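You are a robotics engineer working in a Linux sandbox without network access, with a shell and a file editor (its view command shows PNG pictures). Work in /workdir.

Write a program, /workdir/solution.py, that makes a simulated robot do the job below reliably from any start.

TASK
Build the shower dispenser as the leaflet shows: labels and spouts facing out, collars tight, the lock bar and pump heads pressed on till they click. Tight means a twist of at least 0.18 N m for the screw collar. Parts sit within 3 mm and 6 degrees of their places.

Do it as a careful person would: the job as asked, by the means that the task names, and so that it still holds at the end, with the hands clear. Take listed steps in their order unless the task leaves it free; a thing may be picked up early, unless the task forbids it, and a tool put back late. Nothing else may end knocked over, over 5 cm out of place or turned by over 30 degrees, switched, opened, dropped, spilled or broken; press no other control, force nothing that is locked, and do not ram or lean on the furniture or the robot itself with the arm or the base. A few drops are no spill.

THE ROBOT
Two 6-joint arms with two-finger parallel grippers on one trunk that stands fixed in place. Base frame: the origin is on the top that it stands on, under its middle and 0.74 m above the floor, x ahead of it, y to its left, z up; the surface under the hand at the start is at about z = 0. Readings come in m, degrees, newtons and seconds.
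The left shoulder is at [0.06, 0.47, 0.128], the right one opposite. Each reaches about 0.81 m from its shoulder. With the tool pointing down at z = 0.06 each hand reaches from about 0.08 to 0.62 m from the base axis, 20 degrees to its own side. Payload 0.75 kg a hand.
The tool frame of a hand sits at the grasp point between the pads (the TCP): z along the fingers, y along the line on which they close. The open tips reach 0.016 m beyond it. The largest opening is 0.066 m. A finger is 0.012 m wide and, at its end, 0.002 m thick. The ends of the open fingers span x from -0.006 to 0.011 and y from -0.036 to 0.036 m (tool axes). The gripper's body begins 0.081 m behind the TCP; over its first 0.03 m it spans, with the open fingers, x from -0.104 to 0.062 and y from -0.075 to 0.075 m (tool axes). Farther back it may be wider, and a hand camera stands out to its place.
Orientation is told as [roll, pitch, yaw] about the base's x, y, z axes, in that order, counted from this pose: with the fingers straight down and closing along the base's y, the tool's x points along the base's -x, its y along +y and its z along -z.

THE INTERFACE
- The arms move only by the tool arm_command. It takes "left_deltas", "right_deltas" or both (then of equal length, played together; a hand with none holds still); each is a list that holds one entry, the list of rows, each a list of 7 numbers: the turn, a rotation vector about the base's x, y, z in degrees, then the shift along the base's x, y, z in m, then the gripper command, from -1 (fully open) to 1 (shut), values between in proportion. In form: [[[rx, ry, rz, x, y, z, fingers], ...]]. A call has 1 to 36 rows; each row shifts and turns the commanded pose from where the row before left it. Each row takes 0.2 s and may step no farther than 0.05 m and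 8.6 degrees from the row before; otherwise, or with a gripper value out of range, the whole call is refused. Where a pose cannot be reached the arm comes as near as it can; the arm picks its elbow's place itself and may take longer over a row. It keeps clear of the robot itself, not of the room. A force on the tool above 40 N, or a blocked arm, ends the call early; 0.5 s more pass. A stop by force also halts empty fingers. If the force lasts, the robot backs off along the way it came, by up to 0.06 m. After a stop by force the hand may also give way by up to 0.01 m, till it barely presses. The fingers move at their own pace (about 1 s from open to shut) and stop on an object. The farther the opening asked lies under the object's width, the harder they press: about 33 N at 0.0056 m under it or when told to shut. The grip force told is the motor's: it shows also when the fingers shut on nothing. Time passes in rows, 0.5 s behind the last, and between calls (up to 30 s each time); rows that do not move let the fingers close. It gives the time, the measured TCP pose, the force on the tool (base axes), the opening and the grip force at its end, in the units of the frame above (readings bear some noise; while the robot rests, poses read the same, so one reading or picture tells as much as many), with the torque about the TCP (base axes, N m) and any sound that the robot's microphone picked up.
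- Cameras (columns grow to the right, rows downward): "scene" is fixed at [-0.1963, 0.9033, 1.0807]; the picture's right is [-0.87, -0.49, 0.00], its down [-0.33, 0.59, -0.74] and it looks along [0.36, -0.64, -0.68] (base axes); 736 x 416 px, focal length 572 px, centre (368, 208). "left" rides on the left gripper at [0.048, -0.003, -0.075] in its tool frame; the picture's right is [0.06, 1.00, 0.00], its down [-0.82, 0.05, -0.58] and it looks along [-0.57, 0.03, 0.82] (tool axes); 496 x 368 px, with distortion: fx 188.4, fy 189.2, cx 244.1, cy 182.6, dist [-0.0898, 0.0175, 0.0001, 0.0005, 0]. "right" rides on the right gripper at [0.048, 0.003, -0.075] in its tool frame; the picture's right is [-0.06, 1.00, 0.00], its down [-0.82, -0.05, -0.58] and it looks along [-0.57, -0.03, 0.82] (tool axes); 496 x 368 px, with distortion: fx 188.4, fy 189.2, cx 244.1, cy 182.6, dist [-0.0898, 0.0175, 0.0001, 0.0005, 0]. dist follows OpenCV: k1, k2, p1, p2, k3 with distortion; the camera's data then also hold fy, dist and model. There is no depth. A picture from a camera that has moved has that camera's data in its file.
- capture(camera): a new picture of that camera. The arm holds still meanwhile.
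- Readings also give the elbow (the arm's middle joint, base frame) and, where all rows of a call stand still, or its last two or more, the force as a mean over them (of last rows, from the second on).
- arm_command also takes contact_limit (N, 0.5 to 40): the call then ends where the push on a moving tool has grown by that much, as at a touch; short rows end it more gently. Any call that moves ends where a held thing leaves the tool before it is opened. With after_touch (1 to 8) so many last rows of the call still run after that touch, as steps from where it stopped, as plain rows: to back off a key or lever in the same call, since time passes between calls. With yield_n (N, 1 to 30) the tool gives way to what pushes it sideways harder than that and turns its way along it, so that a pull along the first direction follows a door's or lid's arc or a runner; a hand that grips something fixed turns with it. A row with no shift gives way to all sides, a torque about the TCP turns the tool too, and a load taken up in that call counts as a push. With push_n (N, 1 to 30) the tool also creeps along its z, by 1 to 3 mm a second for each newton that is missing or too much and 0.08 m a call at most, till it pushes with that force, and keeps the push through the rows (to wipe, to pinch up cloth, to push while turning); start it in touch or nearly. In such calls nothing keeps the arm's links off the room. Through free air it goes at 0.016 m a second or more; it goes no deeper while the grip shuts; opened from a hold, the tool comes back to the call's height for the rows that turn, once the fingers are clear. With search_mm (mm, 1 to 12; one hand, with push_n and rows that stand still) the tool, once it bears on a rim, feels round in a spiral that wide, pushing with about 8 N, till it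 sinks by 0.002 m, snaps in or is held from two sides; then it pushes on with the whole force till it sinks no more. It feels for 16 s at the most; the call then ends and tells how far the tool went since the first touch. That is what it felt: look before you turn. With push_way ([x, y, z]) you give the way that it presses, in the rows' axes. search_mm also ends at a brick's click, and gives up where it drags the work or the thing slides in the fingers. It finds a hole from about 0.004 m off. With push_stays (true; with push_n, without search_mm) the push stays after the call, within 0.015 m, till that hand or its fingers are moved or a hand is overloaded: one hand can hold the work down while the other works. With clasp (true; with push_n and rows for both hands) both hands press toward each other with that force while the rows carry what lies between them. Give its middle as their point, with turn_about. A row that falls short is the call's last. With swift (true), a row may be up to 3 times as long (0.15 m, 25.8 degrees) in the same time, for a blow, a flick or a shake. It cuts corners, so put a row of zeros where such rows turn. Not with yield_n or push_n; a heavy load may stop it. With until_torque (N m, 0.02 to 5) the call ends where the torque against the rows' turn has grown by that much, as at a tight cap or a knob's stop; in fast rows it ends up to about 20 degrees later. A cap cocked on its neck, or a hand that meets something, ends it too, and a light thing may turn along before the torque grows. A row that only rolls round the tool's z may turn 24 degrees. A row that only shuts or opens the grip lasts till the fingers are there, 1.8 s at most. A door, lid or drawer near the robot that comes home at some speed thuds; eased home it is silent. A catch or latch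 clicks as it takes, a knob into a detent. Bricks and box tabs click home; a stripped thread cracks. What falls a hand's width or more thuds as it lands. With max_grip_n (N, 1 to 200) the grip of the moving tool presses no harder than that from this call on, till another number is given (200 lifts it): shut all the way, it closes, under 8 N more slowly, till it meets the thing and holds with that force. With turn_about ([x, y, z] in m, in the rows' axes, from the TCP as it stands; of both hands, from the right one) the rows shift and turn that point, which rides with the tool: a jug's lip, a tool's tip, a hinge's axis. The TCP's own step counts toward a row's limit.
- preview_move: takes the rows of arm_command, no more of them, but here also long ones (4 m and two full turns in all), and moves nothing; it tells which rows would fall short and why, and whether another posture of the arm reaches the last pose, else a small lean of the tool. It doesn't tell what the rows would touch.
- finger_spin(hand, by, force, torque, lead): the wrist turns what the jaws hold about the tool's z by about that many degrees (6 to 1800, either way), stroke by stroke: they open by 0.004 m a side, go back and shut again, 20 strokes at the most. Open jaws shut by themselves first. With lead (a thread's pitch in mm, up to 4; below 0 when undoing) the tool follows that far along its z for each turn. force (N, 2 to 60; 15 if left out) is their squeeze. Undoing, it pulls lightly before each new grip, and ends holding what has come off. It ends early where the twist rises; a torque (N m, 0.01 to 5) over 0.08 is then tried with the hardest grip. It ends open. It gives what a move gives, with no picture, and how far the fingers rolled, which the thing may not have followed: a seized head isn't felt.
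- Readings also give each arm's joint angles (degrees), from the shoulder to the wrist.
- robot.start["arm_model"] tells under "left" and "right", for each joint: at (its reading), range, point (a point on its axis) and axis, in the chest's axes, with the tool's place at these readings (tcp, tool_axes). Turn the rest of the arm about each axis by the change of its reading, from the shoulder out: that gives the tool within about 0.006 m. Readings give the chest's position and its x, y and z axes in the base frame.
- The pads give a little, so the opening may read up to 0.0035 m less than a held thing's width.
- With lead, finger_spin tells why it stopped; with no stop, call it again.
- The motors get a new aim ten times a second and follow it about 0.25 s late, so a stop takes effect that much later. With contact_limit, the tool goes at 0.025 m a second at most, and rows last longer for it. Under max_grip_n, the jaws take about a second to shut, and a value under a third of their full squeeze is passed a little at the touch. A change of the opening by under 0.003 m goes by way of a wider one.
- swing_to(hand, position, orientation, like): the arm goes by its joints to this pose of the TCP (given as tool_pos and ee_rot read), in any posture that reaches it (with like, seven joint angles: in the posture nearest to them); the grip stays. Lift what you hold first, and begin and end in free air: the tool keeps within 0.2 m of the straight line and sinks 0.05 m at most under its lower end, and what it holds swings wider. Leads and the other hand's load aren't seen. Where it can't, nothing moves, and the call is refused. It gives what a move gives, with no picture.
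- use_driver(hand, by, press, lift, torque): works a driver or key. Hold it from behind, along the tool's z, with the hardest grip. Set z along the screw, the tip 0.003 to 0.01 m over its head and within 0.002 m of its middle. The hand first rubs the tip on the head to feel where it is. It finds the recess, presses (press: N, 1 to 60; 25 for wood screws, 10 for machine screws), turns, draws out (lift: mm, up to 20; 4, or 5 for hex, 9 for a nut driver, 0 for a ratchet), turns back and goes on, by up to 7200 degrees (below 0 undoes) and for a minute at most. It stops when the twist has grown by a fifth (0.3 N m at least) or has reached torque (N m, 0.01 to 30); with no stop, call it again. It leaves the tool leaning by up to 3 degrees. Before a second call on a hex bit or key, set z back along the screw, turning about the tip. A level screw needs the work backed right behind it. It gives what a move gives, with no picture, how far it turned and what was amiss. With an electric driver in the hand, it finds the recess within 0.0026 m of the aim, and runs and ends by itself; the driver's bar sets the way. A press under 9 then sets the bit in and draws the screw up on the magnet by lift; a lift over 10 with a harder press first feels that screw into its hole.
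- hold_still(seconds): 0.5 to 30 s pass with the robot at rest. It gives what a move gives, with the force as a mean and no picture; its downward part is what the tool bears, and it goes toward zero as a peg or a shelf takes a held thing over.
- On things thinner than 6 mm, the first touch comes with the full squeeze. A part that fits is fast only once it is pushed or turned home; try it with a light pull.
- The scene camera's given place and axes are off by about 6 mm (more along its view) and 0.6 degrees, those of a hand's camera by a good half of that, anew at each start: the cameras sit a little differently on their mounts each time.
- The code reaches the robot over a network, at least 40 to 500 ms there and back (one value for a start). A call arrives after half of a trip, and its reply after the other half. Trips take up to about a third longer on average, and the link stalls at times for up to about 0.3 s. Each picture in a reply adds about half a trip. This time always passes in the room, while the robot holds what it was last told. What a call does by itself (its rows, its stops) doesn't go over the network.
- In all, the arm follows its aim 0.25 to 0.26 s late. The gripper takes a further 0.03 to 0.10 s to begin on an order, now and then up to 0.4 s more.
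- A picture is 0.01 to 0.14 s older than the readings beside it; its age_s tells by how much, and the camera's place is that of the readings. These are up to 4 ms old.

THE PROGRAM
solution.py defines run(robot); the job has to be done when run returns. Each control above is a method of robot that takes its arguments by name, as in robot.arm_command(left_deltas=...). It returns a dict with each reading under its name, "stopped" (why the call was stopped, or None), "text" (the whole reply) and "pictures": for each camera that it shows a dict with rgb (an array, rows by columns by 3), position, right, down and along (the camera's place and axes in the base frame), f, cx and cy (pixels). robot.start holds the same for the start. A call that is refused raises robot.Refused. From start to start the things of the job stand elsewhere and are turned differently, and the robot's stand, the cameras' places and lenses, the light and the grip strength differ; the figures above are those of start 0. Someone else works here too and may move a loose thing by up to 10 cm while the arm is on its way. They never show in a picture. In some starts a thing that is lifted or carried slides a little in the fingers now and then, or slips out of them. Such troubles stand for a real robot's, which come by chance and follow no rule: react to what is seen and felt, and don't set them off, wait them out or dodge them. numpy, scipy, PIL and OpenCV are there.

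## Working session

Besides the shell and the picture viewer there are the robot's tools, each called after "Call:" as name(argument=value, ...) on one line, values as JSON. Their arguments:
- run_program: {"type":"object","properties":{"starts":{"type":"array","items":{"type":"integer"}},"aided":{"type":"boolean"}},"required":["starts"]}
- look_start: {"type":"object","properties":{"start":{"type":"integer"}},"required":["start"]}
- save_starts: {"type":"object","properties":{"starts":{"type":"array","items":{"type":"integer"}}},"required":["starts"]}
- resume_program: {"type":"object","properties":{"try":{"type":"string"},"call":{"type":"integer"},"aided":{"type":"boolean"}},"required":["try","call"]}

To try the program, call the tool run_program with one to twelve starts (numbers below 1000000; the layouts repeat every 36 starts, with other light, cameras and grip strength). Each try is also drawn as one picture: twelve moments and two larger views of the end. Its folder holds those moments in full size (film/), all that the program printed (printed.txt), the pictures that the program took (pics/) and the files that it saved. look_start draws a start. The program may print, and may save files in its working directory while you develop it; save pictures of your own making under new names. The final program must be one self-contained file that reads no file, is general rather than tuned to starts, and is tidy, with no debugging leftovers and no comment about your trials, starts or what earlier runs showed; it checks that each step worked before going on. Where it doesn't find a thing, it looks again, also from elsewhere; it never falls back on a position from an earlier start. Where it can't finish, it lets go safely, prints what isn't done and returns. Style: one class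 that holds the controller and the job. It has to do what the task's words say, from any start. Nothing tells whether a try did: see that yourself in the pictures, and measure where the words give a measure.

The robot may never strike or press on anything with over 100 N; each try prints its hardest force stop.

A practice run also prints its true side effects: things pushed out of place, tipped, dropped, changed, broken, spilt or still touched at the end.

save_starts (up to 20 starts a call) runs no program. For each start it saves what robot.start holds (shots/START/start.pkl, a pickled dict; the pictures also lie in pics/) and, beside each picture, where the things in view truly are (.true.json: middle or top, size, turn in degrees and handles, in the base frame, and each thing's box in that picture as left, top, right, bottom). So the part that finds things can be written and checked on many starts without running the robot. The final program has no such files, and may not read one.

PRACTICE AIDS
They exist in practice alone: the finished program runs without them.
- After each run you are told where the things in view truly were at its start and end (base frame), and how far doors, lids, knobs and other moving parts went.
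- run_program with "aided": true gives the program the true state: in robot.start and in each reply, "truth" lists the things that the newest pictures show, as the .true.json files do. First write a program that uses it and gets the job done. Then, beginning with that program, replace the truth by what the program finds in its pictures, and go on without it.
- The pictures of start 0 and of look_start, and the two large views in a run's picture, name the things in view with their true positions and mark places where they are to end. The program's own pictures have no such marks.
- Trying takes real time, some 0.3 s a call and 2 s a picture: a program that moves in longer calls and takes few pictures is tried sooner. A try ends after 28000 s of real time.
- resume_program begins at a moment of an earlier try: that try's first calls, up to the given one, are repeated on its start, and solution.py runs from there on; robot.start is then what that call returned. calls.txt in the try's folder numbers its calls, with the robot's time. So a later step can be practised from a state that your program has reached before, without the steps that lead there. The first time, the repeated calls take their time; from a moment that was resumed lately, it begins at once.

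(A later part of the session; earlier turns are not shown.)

```bash
cd /workdir; cat src/o_move.py
```

```text
    # -- choosing moves

    def place_of(self, kind, bay):
        """Where a part of a bay belongs and what it sits on there, or None while that is missing."""
        if kind in BAYS or kind == "bar":
            return self.cradle.pose @ frame(POST_TOP * UP if kind == "bar" else (0, BAYS[kind], CRADLE_FLOOR)), self.cradle
        seat = self.built.get((bay if kind == "pump" else "pump", bay))
        height = {"pump": BOTTLE_TOP, "collar": THREAD_START, "head": HEAD_SEAT}[kind]
        return seat and (upright(carry(seat.pose, height * UP), yaw_of(self.cradle.pose)), seat)

    def free_seats(self, kind):
        """The empty places, other than the table, where a thing of a kind can sit."""
        places = [self.place_of(kind, bay) for bay in (BAYS if INVENTORY[kind] > 1 else [kind])] if kind in PARTS else []
        if kind == "pump":
            places += [(rack.pose @ frame((0, k * RACK_PITCH, RACK_TOP)), rack) for rack in self.every("rack") for k in (-1, 0, 1)]
        taken = [thing.pose for thing in self.every(kind) if all(thing is not arm.held for arm in self.arms.values())]
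        return [place for place in places if place and all(apart(place[0], pose) > 0.02 for pose in taken)]

    def spots(self, thing):
        """Places where a thing can wait: poses, each with the thing that it would sit on."""
        if thing.kind == "pump":
            return self.free_seats("pump")
        poses = upright(self.random.uniform((0.08, -0.4, 0), (0.48, 0.4, 0), (1500, 3)), self.random.uniform(-np.pi, np.pi, 1500))
        balls = PARTS[thing.kind].balls
        points = carry(poses, balls[:, :3]).reshape(-1, 3)
        room = np.min([distance_to(gather([other]), points) for other in self.obstacles(thing)[1:]], 0).reshape(len(poses), -1)
        poses = poses[(room - balls[:, 3]).min(1) > 0.025]
        poses = poses[np.argsort(np.abs(poses[:, 1, 3]) * self.random.uniform(0, 1, len(poses)) ** 2)]
        propped = [rest.pose @ frame(shift + (0, REST_LENGTH / 2, REST_TOP)) for rest in self.every("rest") if thing.kind == "bar"
                   for shift in np.r_[[FOOT], lattice([-0.011, 0.011], [-0.016, 0.016], [0])]]
        return [(pose, None) for pose in [*propped, *poses[:60]]]

    def grasp_costs(self, thing, pose, seat, among=True):
        """For each arm, how awkward each grasp is with the thing at a pose."""
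        handling, pose = PARTS[thing.kind], raised(pose, max(-pose[2, 3], 0))
        things, grasps = self.obstacles(thing) + [Record(shape=thing.shape, pose=pose)], handling.grasps
        bumps = cdist((pose @ grasps.tool @ frame(PINCH))[:, :3, 3], self.bumps).min(1, initial=np.inf)
        risks = np.where(among, grasps.risk if seat else 0, np.inf) + (0 if seat else 6 * ramp(bumps, 0.009, 0.003))
        costs = {hand: risks + self.restless * self.random.uniform(0, 1, len(grasps)) for hand in self.arms}
        for hand, arm in self.arms.items():
            for opening in np.unique(grasps.opening[np.isfinite(costs[hand])]):
                alike = np.isfinite(costs[hand]) & (grasps.opening == opening)
                costs[hand][alike] += column_costs(arm, pose @ grasps.tool[alike], opening, handling.rise if seat else HOVER, things)
        return costs

    def best_move(self, thing, taking, leaving):
        options = [Record(arm=arm, cost=cost, take=take, leave=leave) for hand, arm in self.arms.items()
                   for cost, take, leave in [pair_grasps(PARTS[thing.kind], taking[hand], leaving[hand])]]
        return min(options, key=lambda option: option.cost)

    def plan_move(self, thing, goal, seat):
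        """The next move that brings a thing toward its goal: straight there, or to a place between."""
        taking, leaving = self.grasp_costs(thing, thing.pose, thing.seat), self.grasp_costs(thing, goal, seat)
        best = self.best_move(thing, taking, leaving)
        best.goal, best.seat = goal, seat
        useful = np.isfinite([*taking.values(), *leaving.values()]).any(0) | (PARTS[thing.kind].sides > 1)
        for spot, under in self.spots(thing) if best.cost > RELAY_COST + 1 else []:
            there = self.grasp_costs(thing, spot, under, useful)
            first = self.best_move(thing, taking, there)
            first.cost += RELAY_COST + self.best_move(thing, there, leaving).cost
            if first.cost < best.cost:
                best, first.goal, first.seat = first, spot, under
        if not np.isfinite(best.cost):
            raise Setback(f"no grasp brings the {thing.kind} to its place")
        return best

    # -- handling

    def reach_for(self, arm, thing, grasp, hover, point=PINCH):
        """Comes down to a grasp with the fingers open, and makes sure twice that the thing is there."""
        self.travel(arm, motor_joints(arm, raised(thing.pose @ grasp, hover)))
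        for height in (0.02, 0.011):
            fit = self.sight(thing, self.look(arm))
            if fit.match < GOOD_MATCH:
                self.lose(thing, f"the {thing.kind} is not where it was")
            thing.pose = upright(fit.pose[:3, 3], yaw_of(thing.pose)) if thing.kind == "collar" else fit.pose
            target = thing.pose @ grasp
            self.settle(arm, raised(target, self.miss(arm, target, point)[1]), point, 0.004, 3)
            self.glide(arm, raised(target, height))
        left = self.lower(arm, target, point, 0.005)
        if left > 0.004:
            self.bumps = np.vstack([self.bumps, carry(target, PINCH)])
            raise Setback(f"the fingers were held up over the {thing.kind}")
        if left > 0.0008:
            self.rise(arm, 0.001)
            target = raised(target, left + 0.001)
        self.settle(arm, target, point, 0.001, 3)

    def pick(self, arm, thing, grasp):
        """Takes a thing from above and lifts it clear; if it slides in the fingers, puts it back."""
        arm.asked = grasp.opening
        self.reach_for(arm, thing, grasp.tool, HOVER)
        self.shut_fingers(arm)
        if not -0.007 < arm.opening - grasp.width < 0.003:
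            self.lose(thing, f"the fingers missed the {thing.kind}")
        arm.held, arm.hold, arm.hold_match = thing, inverse(self.tool(arm)) @ thing.pose, 1
        arm.hold[1, 3] -= (arm.hold @ grasp.tool)[1, 3]
        arm.grasp, arm.taken, place, seat, thing.seat = grasp, arm.hold, thing.pose, thing.seat, None
        self.rise(arm, PARTS[thing.kind].rise if seat else 0.03)
        self.check_hold(arm)
        if seat is None and (inverse(arm.taken) @ arm.hold)[2, 3] < -0.005:
            self.put(arm, place, None, strict=False)
            raise Setback(f"the {thing.kind} slid in the fingers")

    def vantage(self, arm, above, point):
        """Joint angles near a pose above a seat from which the held thing hides little of the seat."""
        local = carry(inverse(above), point)
        way = unit(above[:3, 0] * (1, 1, 0))
        shift = np.clip((local[0] - 0.036) / (above[:3, 0] @ way), -0.04, 0.03)
        joints = motor_joints(arm, shifted(above, np.outer(shift * np.linspace(0, 1, 9), way)))
        fine = (joint_margin(joints) > 5 * DEG) & (clearance(arm, joints, self.balls(arm), self.obstacles(arm.held)) > 0.003)
        return joints[np.cumprod(fine[1:]).sum()]

    def approach(self, arm, goal, seat, strict):
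        """Carries the held thing over its goal and looks at both. Gives the goal as it was seen."""
        rise = PARTS[arm.held.kind].rise if seat else HOVER
        self.travel(arm, self.vantage(arm, raised(goal @ inverse(arm.hold), rise + 0.004), goal[:3, 3]),
                    high=seat is not None or arm.held.kind in BAYS)
        view, sound = self.check_hold(arm)
        room = clearance(arm, motor_joints(arm, goal[None] @ inverse(arm.hold)), BODY_BALLS, self.obstacles(arm.held))
        if strict and not (sound and room > 0):
            raise Setback(f"the {arm.held.kind} sits badly in the fingers")
        if seat is not None:
            fit = self.sight(seat, view)
            if fit.match > 0.45 and fit.seen > 12:
                goal = shifted(goal, (fit.pose @ inverse(seat.pose) @ goal - goal)[:3, 3])
        self.glide(arm, raised(goal @ inverse(arm.hold), rise))
        return goal

    def insert(self, arm, goal, strict):
        """Steers the held thing down through its gates and into its seat. Tells whether it got there."""
        handling, self.sounds, passed = PARTS[arm.held.kind], [], None
        for top, bottom, corners, within in handling.gates:
            if not self.check_hold(arm)[1] and strict:
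                return False
            target, points = goal @ inverse(arm.hold), carry(arm.hold, corners)
            if passed is not None and self.miss(arm, target, carry(arm.hold, passed))[0] > 0.009:
                return False
            if self.miss(arm, target, points)[1] > top + 0.01 and self.glide(arm, raised(target, top + 0.004)):
                return False
            self.settle(arm, raised(target, top), points, within, 5)
            left = self.lower(arm, raised(target, bottom - 0.001), points, 0.005 if bottom else 0.0035)
            if bottom and left > 0.006:
                return False
            passed = corners
        if not self.feel_in(arm, target, points, handling.play):
            return False
        for force in (10, 15, 19) if handling.clicks else ():
            if not self.heard("snap") and self.miss(arm, target, points)[1] > -0.003:
                self.press(arm, force)
        return self.heard("snap") or not handling.clicks

    def feel_in(self, arm, target, points, play):
        """While a rim holds the thing up, lifts it a little and tries beside. Tells whether it sank in."""
        axes = turn(2, yaw_of(self.tool(arm)))
        centre, hops, least = target, [], np.inf
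        for _ in range(24):
            left = self.miss(arm, target, points)[1]
            if left < play or self.heard("snap"):
                return True
            if left < least - 0.0025:
                shift = np.mean(np.reshape(carry(self.tool(arm), points) - carry(target, points), (-1, 3)), 0)
                centre, hops, least = shifted(target, shift * (1, 1, 0)), list(HOPS), left
            if not hops:
                break
            spot = shifted(centre, axes @ hops.pop(0))
            self.rise(arm, 0.003)
            self.settle(arm, raised(spot, left + 0.003), points, 0.0004, 4)
            self.lower(arm, raised(spot, -0.001), points, 0.003)
        return False

    def put(self, arm, goal, seat, strict=True):
        """Sets the held thing on the table or into a seat, lets go and checks that it is there."""
        thing = arm.held
        for _ in range(3):
            seen = self.approach(arm, goal, seat, strict)
            if seat is None:
                self.glide(arm, raised(seen @ inverse(arm.hold), 0.012))
                self.lower(arm, raised(seen @ inverse(arm.hold), -0.003), stride=0.003)
                break
            if self.insert(arm, seen, strict):
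                break
            self.anchor(arm)
            self.rise(arm, PARTS[thing.kind].rise - self.miss(arm, seen @ inverse(arm.hold))[1])
        else:
            raise Setback(f"the {thing.kind} does not go into its place")
        arm.held, thing.pose, thing.seat = None, goal, seat
        self.open_fingers(arm, arm.grasp.opening)
        self.rise(arm, 0.05 if seat else HOVER)
        self.confirm(thing, fast=seat is not None and PARTS[thing.kind].clicks)

    def put_aside(self, arm):
        """Sets down what an arm holds, at the handiest place where it can wait."""
        thing, handling, options = arm.held, PARTS[arm.held.kind], []
        for spot, seat in self.spots(thing):
            goals = spot @ upright((0, 0, 0), np.arange(0, 360, 15 if seat else 360) * DEG)
            costs = column_costs(arm, raised(goals @ inverse(arm.hold), 0 if seat else 0.012), arm.grasp.opening,
                                 handling.rise if seat else HOVER, self.obstacles(thing))
            options.append((costs.min() + 5 * apart(spot, self.tool(arm)), goals[costs.argmin()], seat))
        cost, goal, seat = min(options, key=lambda option: option[0], default=(np.inf, None, None))
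        if not np.isfinite(cost):
            raise Setback(f"there is no place to set the {thing.kind} down")
        self.put(arm, goal, seat, strict=False)

    def let_go(self, arm):
        """Lowers what an arm holds onto whatever lies beneath it, and opens the fingers."""
        self.lower(arm, raised(self.tool(arm), -(self.tool(arm) @ arm.hold)[2, 3]), stride=0.005)
        arm.held = None
        self.open_fingers(arm, arm.grasp.opening)
        self.rise(arm, 0.05)

    def recover(self):
        """Brings both hands, empty, into free air."""
        for arm in self.arms.values():
            if arm.held is not None:
                self.anchor(arm)
                self.put_aside(arm)
            elif np.abs(arm.joints - PARKED[arm.hand]).max() > 10 * DEG:
                self.open_fingers(arm, min(max(arm.asked, arm.opening + 0.012, 0.03), OPEN))
                self.rise(arm, np.clip(0.22 - self.tool(arm)[2, 3], 0.005, 0.05))

    # -- the job

    def sits_right(self, thing, goal):
        error = step_between(goal, thing.pose)
        askew = 0 if thing.kind not in BAYS else abs(error[2]) if thing.faced else np.pi
        return thing.seat is not None and apart(thing.pose, goal) < 0.008 and error[5] < 0.0035 and max(askew, lean_of(thing.pose)) < 5 * DEG

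    def install(self, kind, bay):
        """Brings a part to its place in a bay, by way of a place between where it must. Gives the part."""
        for _ in range(6):
            if (kind, bay) in self.built:
                return self.built[kind, bay]
            if kind in self.last_seen or not self.loose(kind):
                self.seek(kind)
            goal, seat = self.place_of(kind, bay)
            thing = max(self.loose(kind), key=lambda one: one.pose[1, 3] + 9 * (apart(one.pose, goal) < 0.02)
                        + self.restless * self.random.uniform())
            if kind in BAYS and not thing.faced:
                self.face(thing)
            if not self.sits_right(thing, goal):
                move = self.plan_move(thing, goal, seat)
                self.pick(move.arm, thing, move.take)
                self.put(move.arm, move.goal @ move.leave.tool @ inverse(move.take.tool), move.seat)
            if self.sits_right(thing, goal):
                self.built[kind, bay] = thing
        raise Setback(f"the {kind} does not come to sit right")

    def fit_bottle(self, bay):
        """Stands a bottle in its bay and checks that its label faces out."""
        bottle = self.install(bay, bay)
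        self.views = self.views[-1:]
        self.face(bottle)
        if abs(wrapped(yaw_of(bottle.pose) - yaw_of(self.cradle.pose))) > 45 * DEG:
            del self.built[bay, bay]
            raise Setback(f"the {bay} bottle's label does not face out")

    def fit_collar(self, bay):
        """Sets a collar on a neck and screws it down, stroke by stroke, till it is tight."""
        collar = self.install("collar", bay)
        grips = tool_at(COLLAR_GRIP * UP, np.arange(0, 360, 5) * DEG)
        options = [(arm, grip, motor_joints(arm, raised(upright(collar.pose[:3, 3]) @ grip, 0.025)))
                   for arm in self.arms.values() for grip in grips]
        arm, grip, _ = max(options, key=lambda option: min(option[2][2], 60 * DEG) - abs(option[2][5] + STROKE_END))
        arm.asked, collar.pose = COLLAR_OPENING, upright(collar.pose[:3, 3])
        self.reach_for(arm, collar, grip, 0.025, FOOT)
        start, lowest = arm.joints[5], self.place_of("collar", bay)[0][2, 3] - THREAD_LENGTH
        for _ in range(12):
            if not collar.snug:
                self.screw(arm, collar, start, lowest)
            elif self.tighten(arm, collar):
                self.rise(arm, 0.035)
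                collar.seat.shape = SHAPES["capped"]
                self.confirm(collar, fast=True)
                if collar.pose[2, 3] > lowest + 0.004:
                    raise Setback("the collar is tight but not down")
                return
        self.lose(collar, "the collar does not take the thread")

    def screw(self, arm, collar, start, lowest):
        """Gives a collar one long stroke with a light grip, sinking with its thread, and notes if it runs up snug."""
        self.roll(arm, start - arm.joints[5], 8 * DEG)
        self.grip_collar(arm, collar, 0.001, 15 if collar.turned < 400 * DEG else 20)
        stroke = STROKE_END - start
        sink = np.clip(collar.pose[2, 3] - lowest, 0, THREAD_PITCH * stroke / (2 * np.pi))
        stiff = self.roll(arm, stroke, 7.5 * DEG, sink, until_torque=SNUG) or arm.twist > SNUG + 0.02
        turned = arm.joints[5] - start
        collar.turned, collar.pose = collar.turned + turned, raised(collar.pose, -sink * turned / stroke)
        collar.snug = stiff and (collar.turned > 600 * DEG or turned < 60 * DEG)
        self.release_collar(arm, collar)

    def collar_grip(self, arm, collar):
        return tool_at(carry(collar.pose, COLLAR_GRIP * UP), yaw_of(self.tool(arm)) - np.pi)

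    def grip_collar(self, arm, collar, offset, force):
        """Looks at the collar between the open fingers and grips it, this far from the roll's axis."""
        fit = self.sight(collar, self.look(arm))
        if fit.match > GOOD_MATCH:
            collar.pose = upright(fit.pose[:3, 3])
        self.settle(arm, self.collar_grip(arm, collar) @ frame((-offset, 0, 0)), FOOT)
        self.shut_fingers(arm, force)
        if abs(arm.opening - 2 * COLLAR_RADIUS + 0.001) > 0.004:
            raise Setback("the fingers missed the collar")

    def release_collar(self, arm, collar):
        """Opens the fingers and, if they have crept aside, centres them on the collar again."""
        self.open_fingers(arm, COLLAR_OPENING)
        aside = self.miss(arm, self.collar_grip(arm, collar), FOOT)[0]
        if aside > 0.011:
            raise Setback("the fingers came off the collar")
        if aside > 0.0045:
            self.settle(arm, self.collar_grip(arm, collar), FOOT, 0.002, 3)

    def tighten(self, arm, collar):
        """Turns a collar slowly with the pads' middle and the full grip.

        It is tight when it stops the turn twice with the twist wanted, or bears that twist while the fingers slip.
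        """
        self.roll(arm, min(80 * DEG - arm.joints[5], -10 * DEG), 8 * DEG)
        self.grip_collar(arm, collar, 0.0025, 200)
        tight = all("torque" in (self.roll(arm, angle, 1.2 * DEG, until_torque=TIGHT) or "") for angle in (42 * DEG, 24 * DEG))
        tight, collar.snug = tight or arm.twist > TIGHT, tight or arm.twist > SNUG + 0.04
        self.release_collar(arm, collar)
        return tight

    def fit_head(self, bay):
        """Presses a pump head on, looks where its spout points and, if need be, turns it to face out."""
        head = self.install("head", bay)
        for _ in range(5):
            view = self.look_at(carry(head.pose, SPOUT), UP, 0.13)
            fit = self.sight(head, view)
            if fit.match < GOOD_MATCH:
                continue
            head.pose = aim_spout(view, fit.pose)
            error = wrapped(yaw_of(self.cradle.pose) - yaw_of(head.pose))
            if abs(error) < 3.2 * DEG:
                return
            costs = self.grasp_costs(head, head.pose, head.seat)
            move = self.best_move(head, costs, costs)
            move.arm.asked = move.take.opening
            self.reach_for(move.arm, head, move.take.tool, HOVER)
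            self.shut_fingers(move.arm)
            goal = nudged(head.pose, np.r_[UP * error, FOOT])
            self.glide(move.arm, goal @ inverse(head.pose) @ self.tool(move.arm))
            head.pose = goal
            self.open_fingers(move.arm, move.take.opening)
            self.rise(move.arm, 0.05)
        raise Setback("the spout does not face out")

    def insist(self, step, tries=8):
        """Does a step, and again after each setback. Tells whether it was done."""
        for attempt in range(tries):
            self.restless = 0.25 * attempt
            try:
                if attempt:
                    self.recover()
                step()
                return True
            except (Setback, self.robot.Refused) as setback:
                print("Setback:", setback)
        return False

    def build(self):
        steps = [("looking over the table", self.survey)]
        steps += [(f"finding the {kind}", partial(self.locate, kind)) for kind in ("rack", *BAYS)]
        steps += [(f"the {bay} bottle", partial(self.fit_bottle, bay)) for bay in BAYS]
        steps += [(f"the {bay} bottle's pump", partial(self.install, "pump", bay)) for bay in BAYS]
        steps += [(f"the {bay} bottle's collar", partial(self.fit_collar, bay)) for bay in BAYS]
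        steps += [("the lock bar", partial(self.install, "bar", "bar"))]
        steps += [(f"the {bay} bottle's pump head", partial(self.fit_head, bay)) for bay in BAYS]
        while steps and self.insist(steps[0][1]):
            steps.pop(0)
        if steps and not self.insist(self.recover, 2):
            for arm in self.arms.values():
                if arm.held is not None:
                    self.insist(partial(self.let_go, arm), 1)
        self.insist(self.park, 3)
        print("Not done: " + ", ".join(name for name, _ in steps) if steps else "The dispenser is built.")

    def park(self):
        for arm in self.arms.values():
            if np.abs(arm.joints - PARKED[arm.hand]).max() > 10 * DEG:
                self.travel_alone(arm, PARKED[arm.hand])


def run(robot):
    DispenserBuilder(robot).build()
```

```bash
cd /workdir; cat src/m_ctl.py src/n_see.py
```

```text
# ------------------------------------------------------ controller and job

PARKED = {hand: joints_for(hand, tool_at((0.3, 0.5 * side, 0.27), -90 * DEG * side)) for hand, side in SIDE.items()}
SURVEY = [(0.3, 0.5, 0.235, -90, 0), (0.3, 0.34, 0.235, -90, 0), (0.28, 0.18, 0.235, -90, 0), (0.27, 0.03, 0.235, -90, 0),
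          (0.25, -0.04, 0.235, -85, 22), (0.2, 0.05, 0.27, -150, -15), (0.3, 0.1, 0.235, -170, 0), (0.2, 0.3, 0.235, -170, 0),
          (0.17, 0.22, 0.235, -20, 0), (0.27, 0.05, 0.235, 0, 0), (0.33, 0.1, 0.27, 0, 25), (0.42, 0.2, 0.235, 0, 10),
          (0.42, 0.45, 0.235, 0, 10), (0.22, 0.62, 0.25, 140, 0)]
INVENTORY = {"leaflet": 1, "rack": 1, "pump": 3, "orange": 1, "green": 1, "white": 1, "bar": 1, "rest": 1, "collar": 3, "head": 3}
BAYS = {"orange": BAY_PITCH, "white": 0.0, "green": -BAY_PITCH}
RELAY_COST = 3.0
TOUCH, BUMP, SNUG, TIGHT = 5.5, 20, 0.08, 0.26
COLLAR_GRIP, COLLAR_OPENING, STROKE_END = 0.0145, 0.048, 125 * DEG


class Setback(Exception):
    """A step did not work as planned."""


class DispenserBuilder:
    """Drives the two arms and builds the dispenser."""

    def __init__(self, robot):
        self.robot = robot
        self.arms = {hand: Record(hand=hand, offsets=np.zeros(6), mount=CAMERA_MOUNT[hand], foot=np.eye(4), table=None,
                                  lead=np.zeros(6), asked=OPEN, held=None) for hand in SIDE}
        self.things, self.views, self.sounds, self.built, self.last_seen = [], [], [], {}, {}
        self.bumps = np.zeros((0, 3))
        self.random, self.restless = np.random.default_rng(0), 0.0
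        self.note(robot.start)

    # -- readings

    def note(self, reading):
        """Takes in a reply's readings. Gives why the call was stopped, if it was."""
        self.reading = reading
        for hand, arm in self.arms.items():
            axes = Rotation.from_euler("xyz", reading[hand + "_ee_rot"], degrees=True).as_matrix() @ TOOL_DOWN
            arm.joints = joints_for(hand, frame(reading[hand + "_tool_pos"], axes))
            arm.opening, arm.force = reading[hand + "_opening"], np.array(reading[hand + "_force"])
            arm.twist = abs(reading[hand + "_torque"][2])
        self.sounds += [str(reading["heard"])] if reading.get("heard") else []
        return reading.get("stopped")

    def heard(self, sound):
        return any(sound in one for one in self.sounds)

    def tool(self, arm):
        return true_tool(arm, arm.joints)

    def picture(self, arm):
        shot = self.robot.capture(camera=arm.hand)["pictures"][arm.hand]
        left, _, right = np.linalg.svd(np.c_[shot["right"], shot["down"], shot["along"]])
        told = frame(shot["position"], left @ right) @ inverse(CAMERA_MOUNT[arm.hand])
        view = Record(hand=arm.hand, image=np.array(shot["rgb"], np.uint8), joints=joints_for(arm.hand, told),
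                      opening=arm.opening, dist=np.array(shot["dist"]), focal=np.array([shot["f"], shot["fy"]]),
                      centre=np.array([shot["cx"], shot["cy"]]))
        settle_view(view, arm)
        if arm.table is not None:
            view.colours = colour_maps(view.image, arm.table)
        return view

    # -- motion

    def anchor(self, arm, joints=None):
        """Aims an arm by an absolute command (by default where it is), so that its aim is known."""
        if joints is None:
            joints = arm.joints + np.mean(joint_slack(arm.hand, arm.joints), 0)
        pose = tool_pose(arm.hand, joints)
        angles = Rotation.from_matrix(pose[:3, :3] @ TOOL_DOWN).as_euler("xyz", degrees=True)
        try:
            self.note(self.robot.swing_to(hand=arm.hand, position=pose[:3, 3].tolist(), orientation=angles.tolist(),
                                          like=np.insert(joints / DEG * MIRROR[arm.hand], 2, 0).tolist()))
            arm.lead = joints - arm.joints
        except self.robot.Refused:
            arm.lead = np.clip(arm.lead, *joint_slack(arm.hand, arm.joints))

    def follow(self, arm, path, **options):
        """Runs the joints through a path, a row for each entry, leading them by their slack."""
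        path = np.vstack([arm.joints, path])
        low, high = joint_slack(arm.hand, path)
        leads = [arm.lead]
        for step, below, above in zip(np.diff(path, axis=0), low[1:], high[1:]):
            leads.append(np.where(step > 0.03 * DEG, above, np.where(step < -0.03 * DEG, below, np.clip(leads[-1], below, above))))
        return self.aim(arm, np.vstack([path[0] + leads[1], path[1:] + leads[1:]]), **options)

    def aim(self, arm, aims, **options):
        """Sends the joints' aim through some values, a row for each, and keeps track of its lead."""
        aims = np.vstack([arm.joints + arm.lead, aims])
        poses = tool_pose(arm.hand, np.vstack([aims[0]] + [spaced(arm.hand, pair, 0.047, 8.3 * DEG)[1:] for pair in zip(aims, aims[1:])]))
        stopped = self.send(arm, [step_between(a, b) for a, b in zip(poses, poses[1:])] + [np.zeros(6)], **options)
        if not stopped:
            arm.lead = aims[-1] - arm.joints
        return stopped

    def send(self, arm, steps, **options):
        """Sends steps of the commanded pose, with the fingers at the opening last asked for."""
        rows = [[*(step[:3] / DEG).tolist(), *step[3:].tolist(), float(np.clip(1 - 2 * arm.asked / OPEN, -1, 1))]
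                for step in steps]
        for first in range(0, len(rows), 36):
            stopped = self.note(self.robot.arm_command(**{arm.hand + "_deltas": [rows[first:first + 36]]}, **options))
            if stopped:
                arm.lead = np.zeros(6)
            if arm.held is not None and "left the tool" in (stopped or ""):
                self.note(self.robot.hold_still(seconds=1))
            if arm.held is not None and arm.opening < 0.003:
                thing, arm.held = arm.held, None
                thing.pose = self.tool(arm) @ arm.hold
                self.lose(thing, f"the {thing.kind} slipped out of the fingers")
            if stopped:
                return stopped
        return None

    def glide(self, arm, pose):
        """Moves the tool straight to a pose, or as far as it reaches; on the way down, slowly and only till a bump."""
        start = self.tool(arm)
        step = step_between(start, pose)
        pace, options = (0.005, {"contact_limit": BUMP}) if step[5] < -0.006 else (0.012, {})
        rows = int(np.ceil(max(np.linalg.norm(step[3:]) / pace, np.linalg.norm(step[:3]) / (5 * DEG), 1)))
        path = motor_joints(arm, np.array([nudged(start, step * (k + 1) / rows) for k in range(rows)]))
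        path = path[:np.cumprod(joint_margin(path) > min(joint_margin(arm.joints), 0) - 2 * DEG).sum()]
        return self.follow(arm, path, **options) if len(path) else None

    def correct(self, arm, pose, point=PINCH):
        """Takes one careful step toward a pose, judged at a point of the tool."""
        point = np.reshape(point, (-1, 3)).mean(0)
        now = self.tool(arm) @ frame(point)
        error = step_between(now, pose @ frame(point))
        sinking = abs(error[5]) > 0.0018
        weights = 1 / np.array([DEG, DEG, DEG, 0.0002, 0.0002, 0.0003 if sinking else 0.001])
        damping = 1 / (np.array([1, 3, 3, 1.5, 3, 3] if sinking else [1, 0.25, 0.3, 1.5, 1, 3]) * DEG)
        slope = weights[:, None] * np.array([step_between(now, true_tool(arm, arm.joints + 1e-5 * one) @ frame(point)) / 1e-5
                                             for one in np.eye(6)]).T
        change = np.linalg.solve(slope.T @ slope + np.diag(damping ** 2), slope.T @ (error * weights * [0.7, 0.7, 0.7, 0.7, 0.7, 1]))
        low, high = joint_slack(arm.hand, arm.joints)
        slack = np.where(change > 0, np.maximum(high - arm.lead, 0), np.minimum(low - arm.lead, 0))
        change += slack * (0.5 * ramp(np.abs(change), 0.03 * DEG, 0.1 * DEG) + 0.4 * ramp(np.abs(change), 0.2 * DEG, 0.6 * DEG))
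        return self.aim(arm, arm.joints + arm.lead + np.outer([0.5, 1], change))

    def miss(self, arm, pose, point=PINCH):
        """How far a point of the tool is from where a pose would put it: sideways, and above it."""
        error = np.reshape(carry(self.tool(arm), point) - carry(pose, point), (-1, 3))
        return np.linalg.norm(error[:, :2], axis=1).max(), error[:, 2].mean()

    def settle(self, arm, pose, point=PINCH, within=0.0006, tries=6):
        for _ in range(tries):
            aside, above = self.miss(arm, pose, point)
            if aside < within and abs(above) < 0.002 or np.linalg.norm(arm.force) > 22:
                return
            self.correct(arm, pose, point)

    def lower(self, arm, pose, point=PINCH, stride=0.004):
        """Steers down to a pose in short strides till it is there, touches or clicks. Gives the height left."""
        stalls, sounds, unloaded = 0, len(self.sounds), np.inf
        while stalls < 2 and len(self.sounds) == sounds:
            above, unloaded = self.miss(arm, pose, point)[1], min(unloaded, max(arm.force[2], 0))
            if above < 0.0008 or self.correct(arm, raised(pose, max(above - stride, min(above - 0.002, 0))), point):
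                break
            sunk = above - self.miss(arm, pose, point)[1]
            stalls = stalls + 1 if sunk < 0.0006 else 0
            if sunk < stride / 2 and arm.force[2] > unloaded + TOUCH:
                break
        return self.miss(arm, pose, point)[1]

    def press(self, arm, force):
        """Pushes straight down with a force."""
        self.send(arm, np.zeros((10, 6)), push_n=force, push_way=[0, 0, -1])
        arm.lead = np.zeros(6)

    def roll(self, arm, angle, pace, sink=0.0, **options):
        """Rolls the tool by so much in each row while it sinks. Gives why it was stopped, if it was."""
        shares = np.linspace(0, 1, int(abs(angle) / pace) + 2)[1:, None]
        path = motor_joints(arm, shifted(self.tool(arm), -sink * shares * UP))
        path[:, 5:] += angle * shares
        return self.follow(arm, path, **options)

    def shut_fingers(self, arm, force=200):
        arm.asked = 0
        self.send(arm, [np.zeros(6)], max_grip_n=force)

    def open_fingers(self, arm, opening):
        """Opens the fingers; the robot may shift the arm's aim as it lets go, so that is set anew."""
        arm.asked = opening
        self.send(arm, [np.zeros(6)], max_grip_n=200)
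        self.anchor(arm)

    def rise(self, arm, height):
        self.glide(arm, raised(self.tool(arm), height))

    def obstacles(self, but=None):
        return FIXTURES + [thing for thing in self.things if thing is not but]

    def balls(self, arm):
        """The hand, with what it holds."""
        if arm.held is None:
            return hand_balls(max(arm.opening, arm.asked))
        balls = PARTS[arm.held.kind].balls
        return np.vstack([hand_balls(arm.opening), np.c_[carry(arm.hold, balls[:, :3]), balls[:, 3]]])

    def sweep(self, arm, corners, pace=0.036):
        """Goes from corner to corner through joint space, the slower the nearer it passes something."""
        for corner in corners:
            path = spaced(arm.hand, [arm.joints, corner], 0.002, 0.4 * DEG)[1:]
            room = clearance(arm, path, self.balls(arm), self.obstacles(arm.held))
            clock = np.cumsum(0.002 / np.interp(room, [0.006, 0.022], [0.006, pace]))
            if self.follow(arm, path[np.diff(np.ceil(clock / clock[-1] * np.ceil(clock[-1])), append=np.inf) > 0]):
                raise Setback(f"the {arm.hand} arm was stopped on its way")
            if np.abs(arm.lead - np.clip(arm.lead, *joint_slack(arm.hand, arm.joints))).max() > 2.5 * DEG:
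                self.anchor(arm)

    def travel(self, arm, joints, high=True):
        """Goes round all known things to some joint angles; the other arm makes room first."""
        for other in self.arms.values():
            if other is not arm and np.abs(other.joints - PARKED[other.hand]).max() > 10 * DEG:
                self.travel_alone(other, PARKED[other.hand])
        self.travel_alone(arm, joints, high)

    def travel_alone(self, arm, joints, high=True):
        corners = plan_path(arm, joints, self.balls(arm), self.obstacles(arm.held), high, self.random)
        if corners is None:
            raise Setback(f"the {arm.hand} arm finds no free way")
        self.sweep(arm, corners[1:], 0.036 if arm.held is None else 0.026)

    # -- seeing

    def survey(self):
        """Looks over the table with both hands, calibrates the arms and finds the things."""
        self.views, shift = [], self.random.uniform(-0.03, 0.03, 3) * (1, 1, 0) * min(self.restless, 1)
        for arm in self.arms.values():
            self.anchor(arm, PARKED[arm.hand])
        for arm in self.arms.values():
            side, views = SIDE[arm.hand], []
            for x, y, z, yaw, lean in SURVEY:
                self.sweep(arm, [joints_for(arm.hand, tool_at(shift + (x, y * side, z), yaw * side * DEG, lean * DEG))])
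                views.append(self.picture(arm))
            self.sweep(arm, [PARKED[arm.hand]])
            arm.table = np.median([table_colour(view.image) for view in views], 0)
            arm.fingers = sight_fingers(views[:7]) or sight_fingers(views)
            if arm.fingers is None:
                raise Setback(f"the {arm.hand} camera does not show its fingers")
            arm.mount, arm.lens = inverse(arm.fingers.seen), views[0]
            for view in views:
                view.colours = colour_maps(view.image, arm.table)
                settle_view(view, arm)
            self.views += views
        self.cradle = calibrate_on_cradle(self.arms, self.views)[0]
        if self.cradle is None:
            raise Setback("the cradle was not found")
        self.add(self.cradle)
        for kind in INVENTORY:
            self.collect(kind)

    def add(self, thing, seat=None):
        thing.seat, thing.faced, thing.turned, thing.snug = seat, False, 0.0, False
        self.things.append(thing)

    def lose(self, thing, why):
        """Forgets where a thing is, and the pictures that show where it was."""
        self.things = [other for other in self.things if other is not thing]
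        self.built = {place: other for place, other in self.built.items() if other is not thing}
        self.last_seen[thing.kind], self.views = thing.pose, []
        raise Setback(why)

    def every(self, *kinds):
        return [thing for thing in self.things if thing.kind in kinds]

    def loose(self, kind):
        return [thing for thing in self.every(kind) if all(thing is not other for other in self.built.values())]

    def collect(self, kind):
        """Adds what the pictures show of the things of a kind that are still missing."""
        for pose, seat in self.free_seats(kind) if len(self.every(kind)) < INVENTORY[kind] else []:
            thing = fit_thing(kind, pose, self.views, self.things, seat)
            if convincing(thing) and thing.match > 0.65 and apart(thing.pose, pose) < 0.005:
                self.add(thing, seat)
        if kind != "pump" and len(self.every(kind)) < INVENTORY[kind]:
            for thing in find(kind, self.views, self.things, INVENTORY[kind] - len(self.every(kind))):
                self.add(thing)

    def seek(self, kind):
        """Looks for a missing thing: round the place where it was last, then all over the table."""
        points = lattice(np.arange(*TABLE[:2], 0.02), np.arange(*TABLE[2:], 0.02), [0.012])
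        points = np.vstack([points] + [carry(pose, SHAPES[kind].edges[::3, :3]) for pose, _ in self.free_seats(kind)])
        points = points[distance_to(gather(self.obstacles()), points) > 0.004]
        odds, known = np.full(len(points), 0.004), len(self.every(kind))
        if kind in self.last_seen:
            odds += np.exp(-np.linalg.norm(points[:, :2] - self.last_seen[kind][:2, 3], axis=1) / 0.05)
        for view in self.views:
            odds *= 1 - 0.8 * coverage(view, points, self.obstacles())
        for _ in range(16):
            self.collect(kind)
            if len(self.every(kind)) > known:
                self.last_seen.pop(kind, None)
                return
            view = self.look_at(self.random.choice(points, 80, p=odds / odds.sum()))
            odds *= 1 - 0.8 * coverage(view, points, self.obstacles())
        raise Setback(f"the {kind} was not found")

    def locate(self, kind):
        if not self.every(kind):
            self.seek(kind)

    def look(self, arm):
        """Takes a picture and keeps it among the recent ones."""
        view = self.picture(arm)
        if arm.held is None:
            self.views = self.views[-34:] + [view]
        return view

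    def look_at(self, points, normals=(0, 0, 0), distance=0.2):
        """Pictures some points from the best place that a free hand can reach."""
        normals = np.broadcast_to(normals, points.shape)
        options = [(arm, *choose_look(arm, arm.lens, points, normals, self.obstacles(), hand_balls(OPEN), distance, self.random))
                   for arm in self.arms.values() if arm.held is None]
        arm, joints, worth = max(options, key=lambda option: option[2])
        if worth == 0:
            raise Setback("no hand can look there")
        arm.asked = OPEN
        self.travel(arm, joints)
        return self.look(arm)

    def face(self, bottle):
        """Finds a bottle's label, by further looks if need be, and turns its frame to suit."""
        for _ in range(4):
            scores = label_scores(bottle, self.views, self.things)
            marks, faces = label_marks(bottle)
            if label_face(scores) is not None:
                bottle.pose, bottle.faced = faces[label_face(scores)], True
                return
            unsure = np.flatnonzero(~(scores < 0.35)) if not (scores < 0.35).all() else range(4)
            self.look_at(np.vstack([np.vstack(marks[k])[::9] for k in unsure]),
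                         np.vstack([np.tile(-faces[k, :3, 0], (len(np.vstack(marks[k])[::9]), 1)) for k in unsure]))
        self.lose(bottle, f"the {bottle.kind} bottle's label was not found")

    def sight(self, thing, view):
        """Where one picture puts a thing, going from the thing that it sits on."""
        others = [other for other in self.things if other is not thing]
        pose, slack = thing.pose, on_table(0.004, 5 * DEG, 0.3 * DEG, 0.0008)
        if thing.kind in ("cradle", "rack"):
            slack = on_table(0.002, 0.4 * DEG, 0.3 * DEG, 0.0015)
        elif thing.seat is not None:
            under = self.sight(thing.seat, view)
            if under.match > 0.5 and under.seen > 15:
                pose = under.pose @ inverse(thing.seat.pose) @ pose
            slack = (on_table(0.0015, 3 * DEG, 2 * DEG, 0.003) if thing.kind == "collar"
                     else on_table(0.002, 6 * DEG, 0.7 * DEG, 0.0006))
        elif thing.kind == "bar":
            slack = on_table(0.004, 3 * DEG, 2 * DEG, 0.002)
        starts = pose @ upright((0, 0, 0), np.array([0, -9, 9, -18, 18] if thing.kind == "head" else [0]) * DEG)
        return max((fit_pose(Record(shape=thing.shape, pose=start), [view], slack, others, (9, 6, 4, 3, 2, 1.5, 1.5)) for start in starts),
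                   key=lambda fit: fit.proof)

    def confirm(self, thing, fast=False):
        """Updates a thing's pose from the hand over it, or from elsewhere. Unless it is fast, it is lost if unseen."""
        fit = self.sight(thing, self.look(min(self.arms.values(), key=lambda arm: apart(self.tool(arm), thing.pose))))
        if fit.match < GOOD_MATCH or fit.seen < 12:
            fit = self.sight(thing, self.look_at(carry(thing.pose, thing.shape.edges[:, :3]), distance=0.15))
        if fit.match >= GOOD_MATCH:
            thing.pose = fit.pose
        elif not fast:
            self.lose(thing, f"the {thing.kind} is not where it was put")

    def sight_held(self, arm, view):
        """Finds how a thing is held from the hand's camera: as before, unless a slide fits clearly better."""
        thing, pinch = arm.held, view.tool @ frame(PINCH)
        lever = np.kron(np.eye(2), pinch[:3, :3])
        lever[3:, :3] = np.cross(pinch[:3, :3].T, (view.tool @ arm.hold)[:3, 3] - pinch[:3, 3]).T

        def fit_from(slide, slack, reaches=(7, 5, 3.5, 2.5, 2, 1.5, 1.5)):
            pose = raised(pinch @ frame(axes=turn(1, slide[0])) @ frame(-PINCH) @ arm.hold @ frame(axes=turn(2, slide[1])), -slide[2])
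            return fit_pose(Record(shape=thing.shape, pose=pose), [view], lever * np.square(slack) @ lever.T, reaches=reaches)

        def merit(fit):
            swing = np.linalg.norm(step_between(view.tool @ arm.hold, fit.pose)[:3] * (1, 1, 0.4))
            return fit.proof - 3 * swing / np.ptp(thing.shape.edges[:, :3], axis=0).max()

        best = max(fit_from(np.zeros(3), FIRM_HOLD, (2.5, 2, 1.5, 1.5)), fit_from(np.zeros(3), FIRM_HOLD), key=merit)
        for enough, slides in SLIDES if best.match < max(arm.hold_match - 0.06, 0.68) else ():
            if best.match < enough:
                slid = max((fit_from(slide, LOOSE_HOLD) for slide in slides), key=merit)
                best = slid if merit(slid) > merit(best) + 4 else best
        if best.match > 0.5:
            arm.hold, arm.hold_match = inverse(view.tool) @ best.pose, best.match
        thing.pose = view.tool @ arm.hold
        return best

    def check_hold(self, arm):
        """Looks at the held thing. Gives the picture, and whether it shows the thing sitting much as it was taken."""
        view = self.look(arm)
        fit = self.sight_held(arm, view)
        if fit.match <= 0.5:
            self.rise(arm, 0.015)
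            view = self.look(arm)
            fit = self.sight_held(arm, view)
        return view, fit.match > 0.5 and lean_of(inverse(arm.taken) @ arm.hold) < 14 * DEG
```

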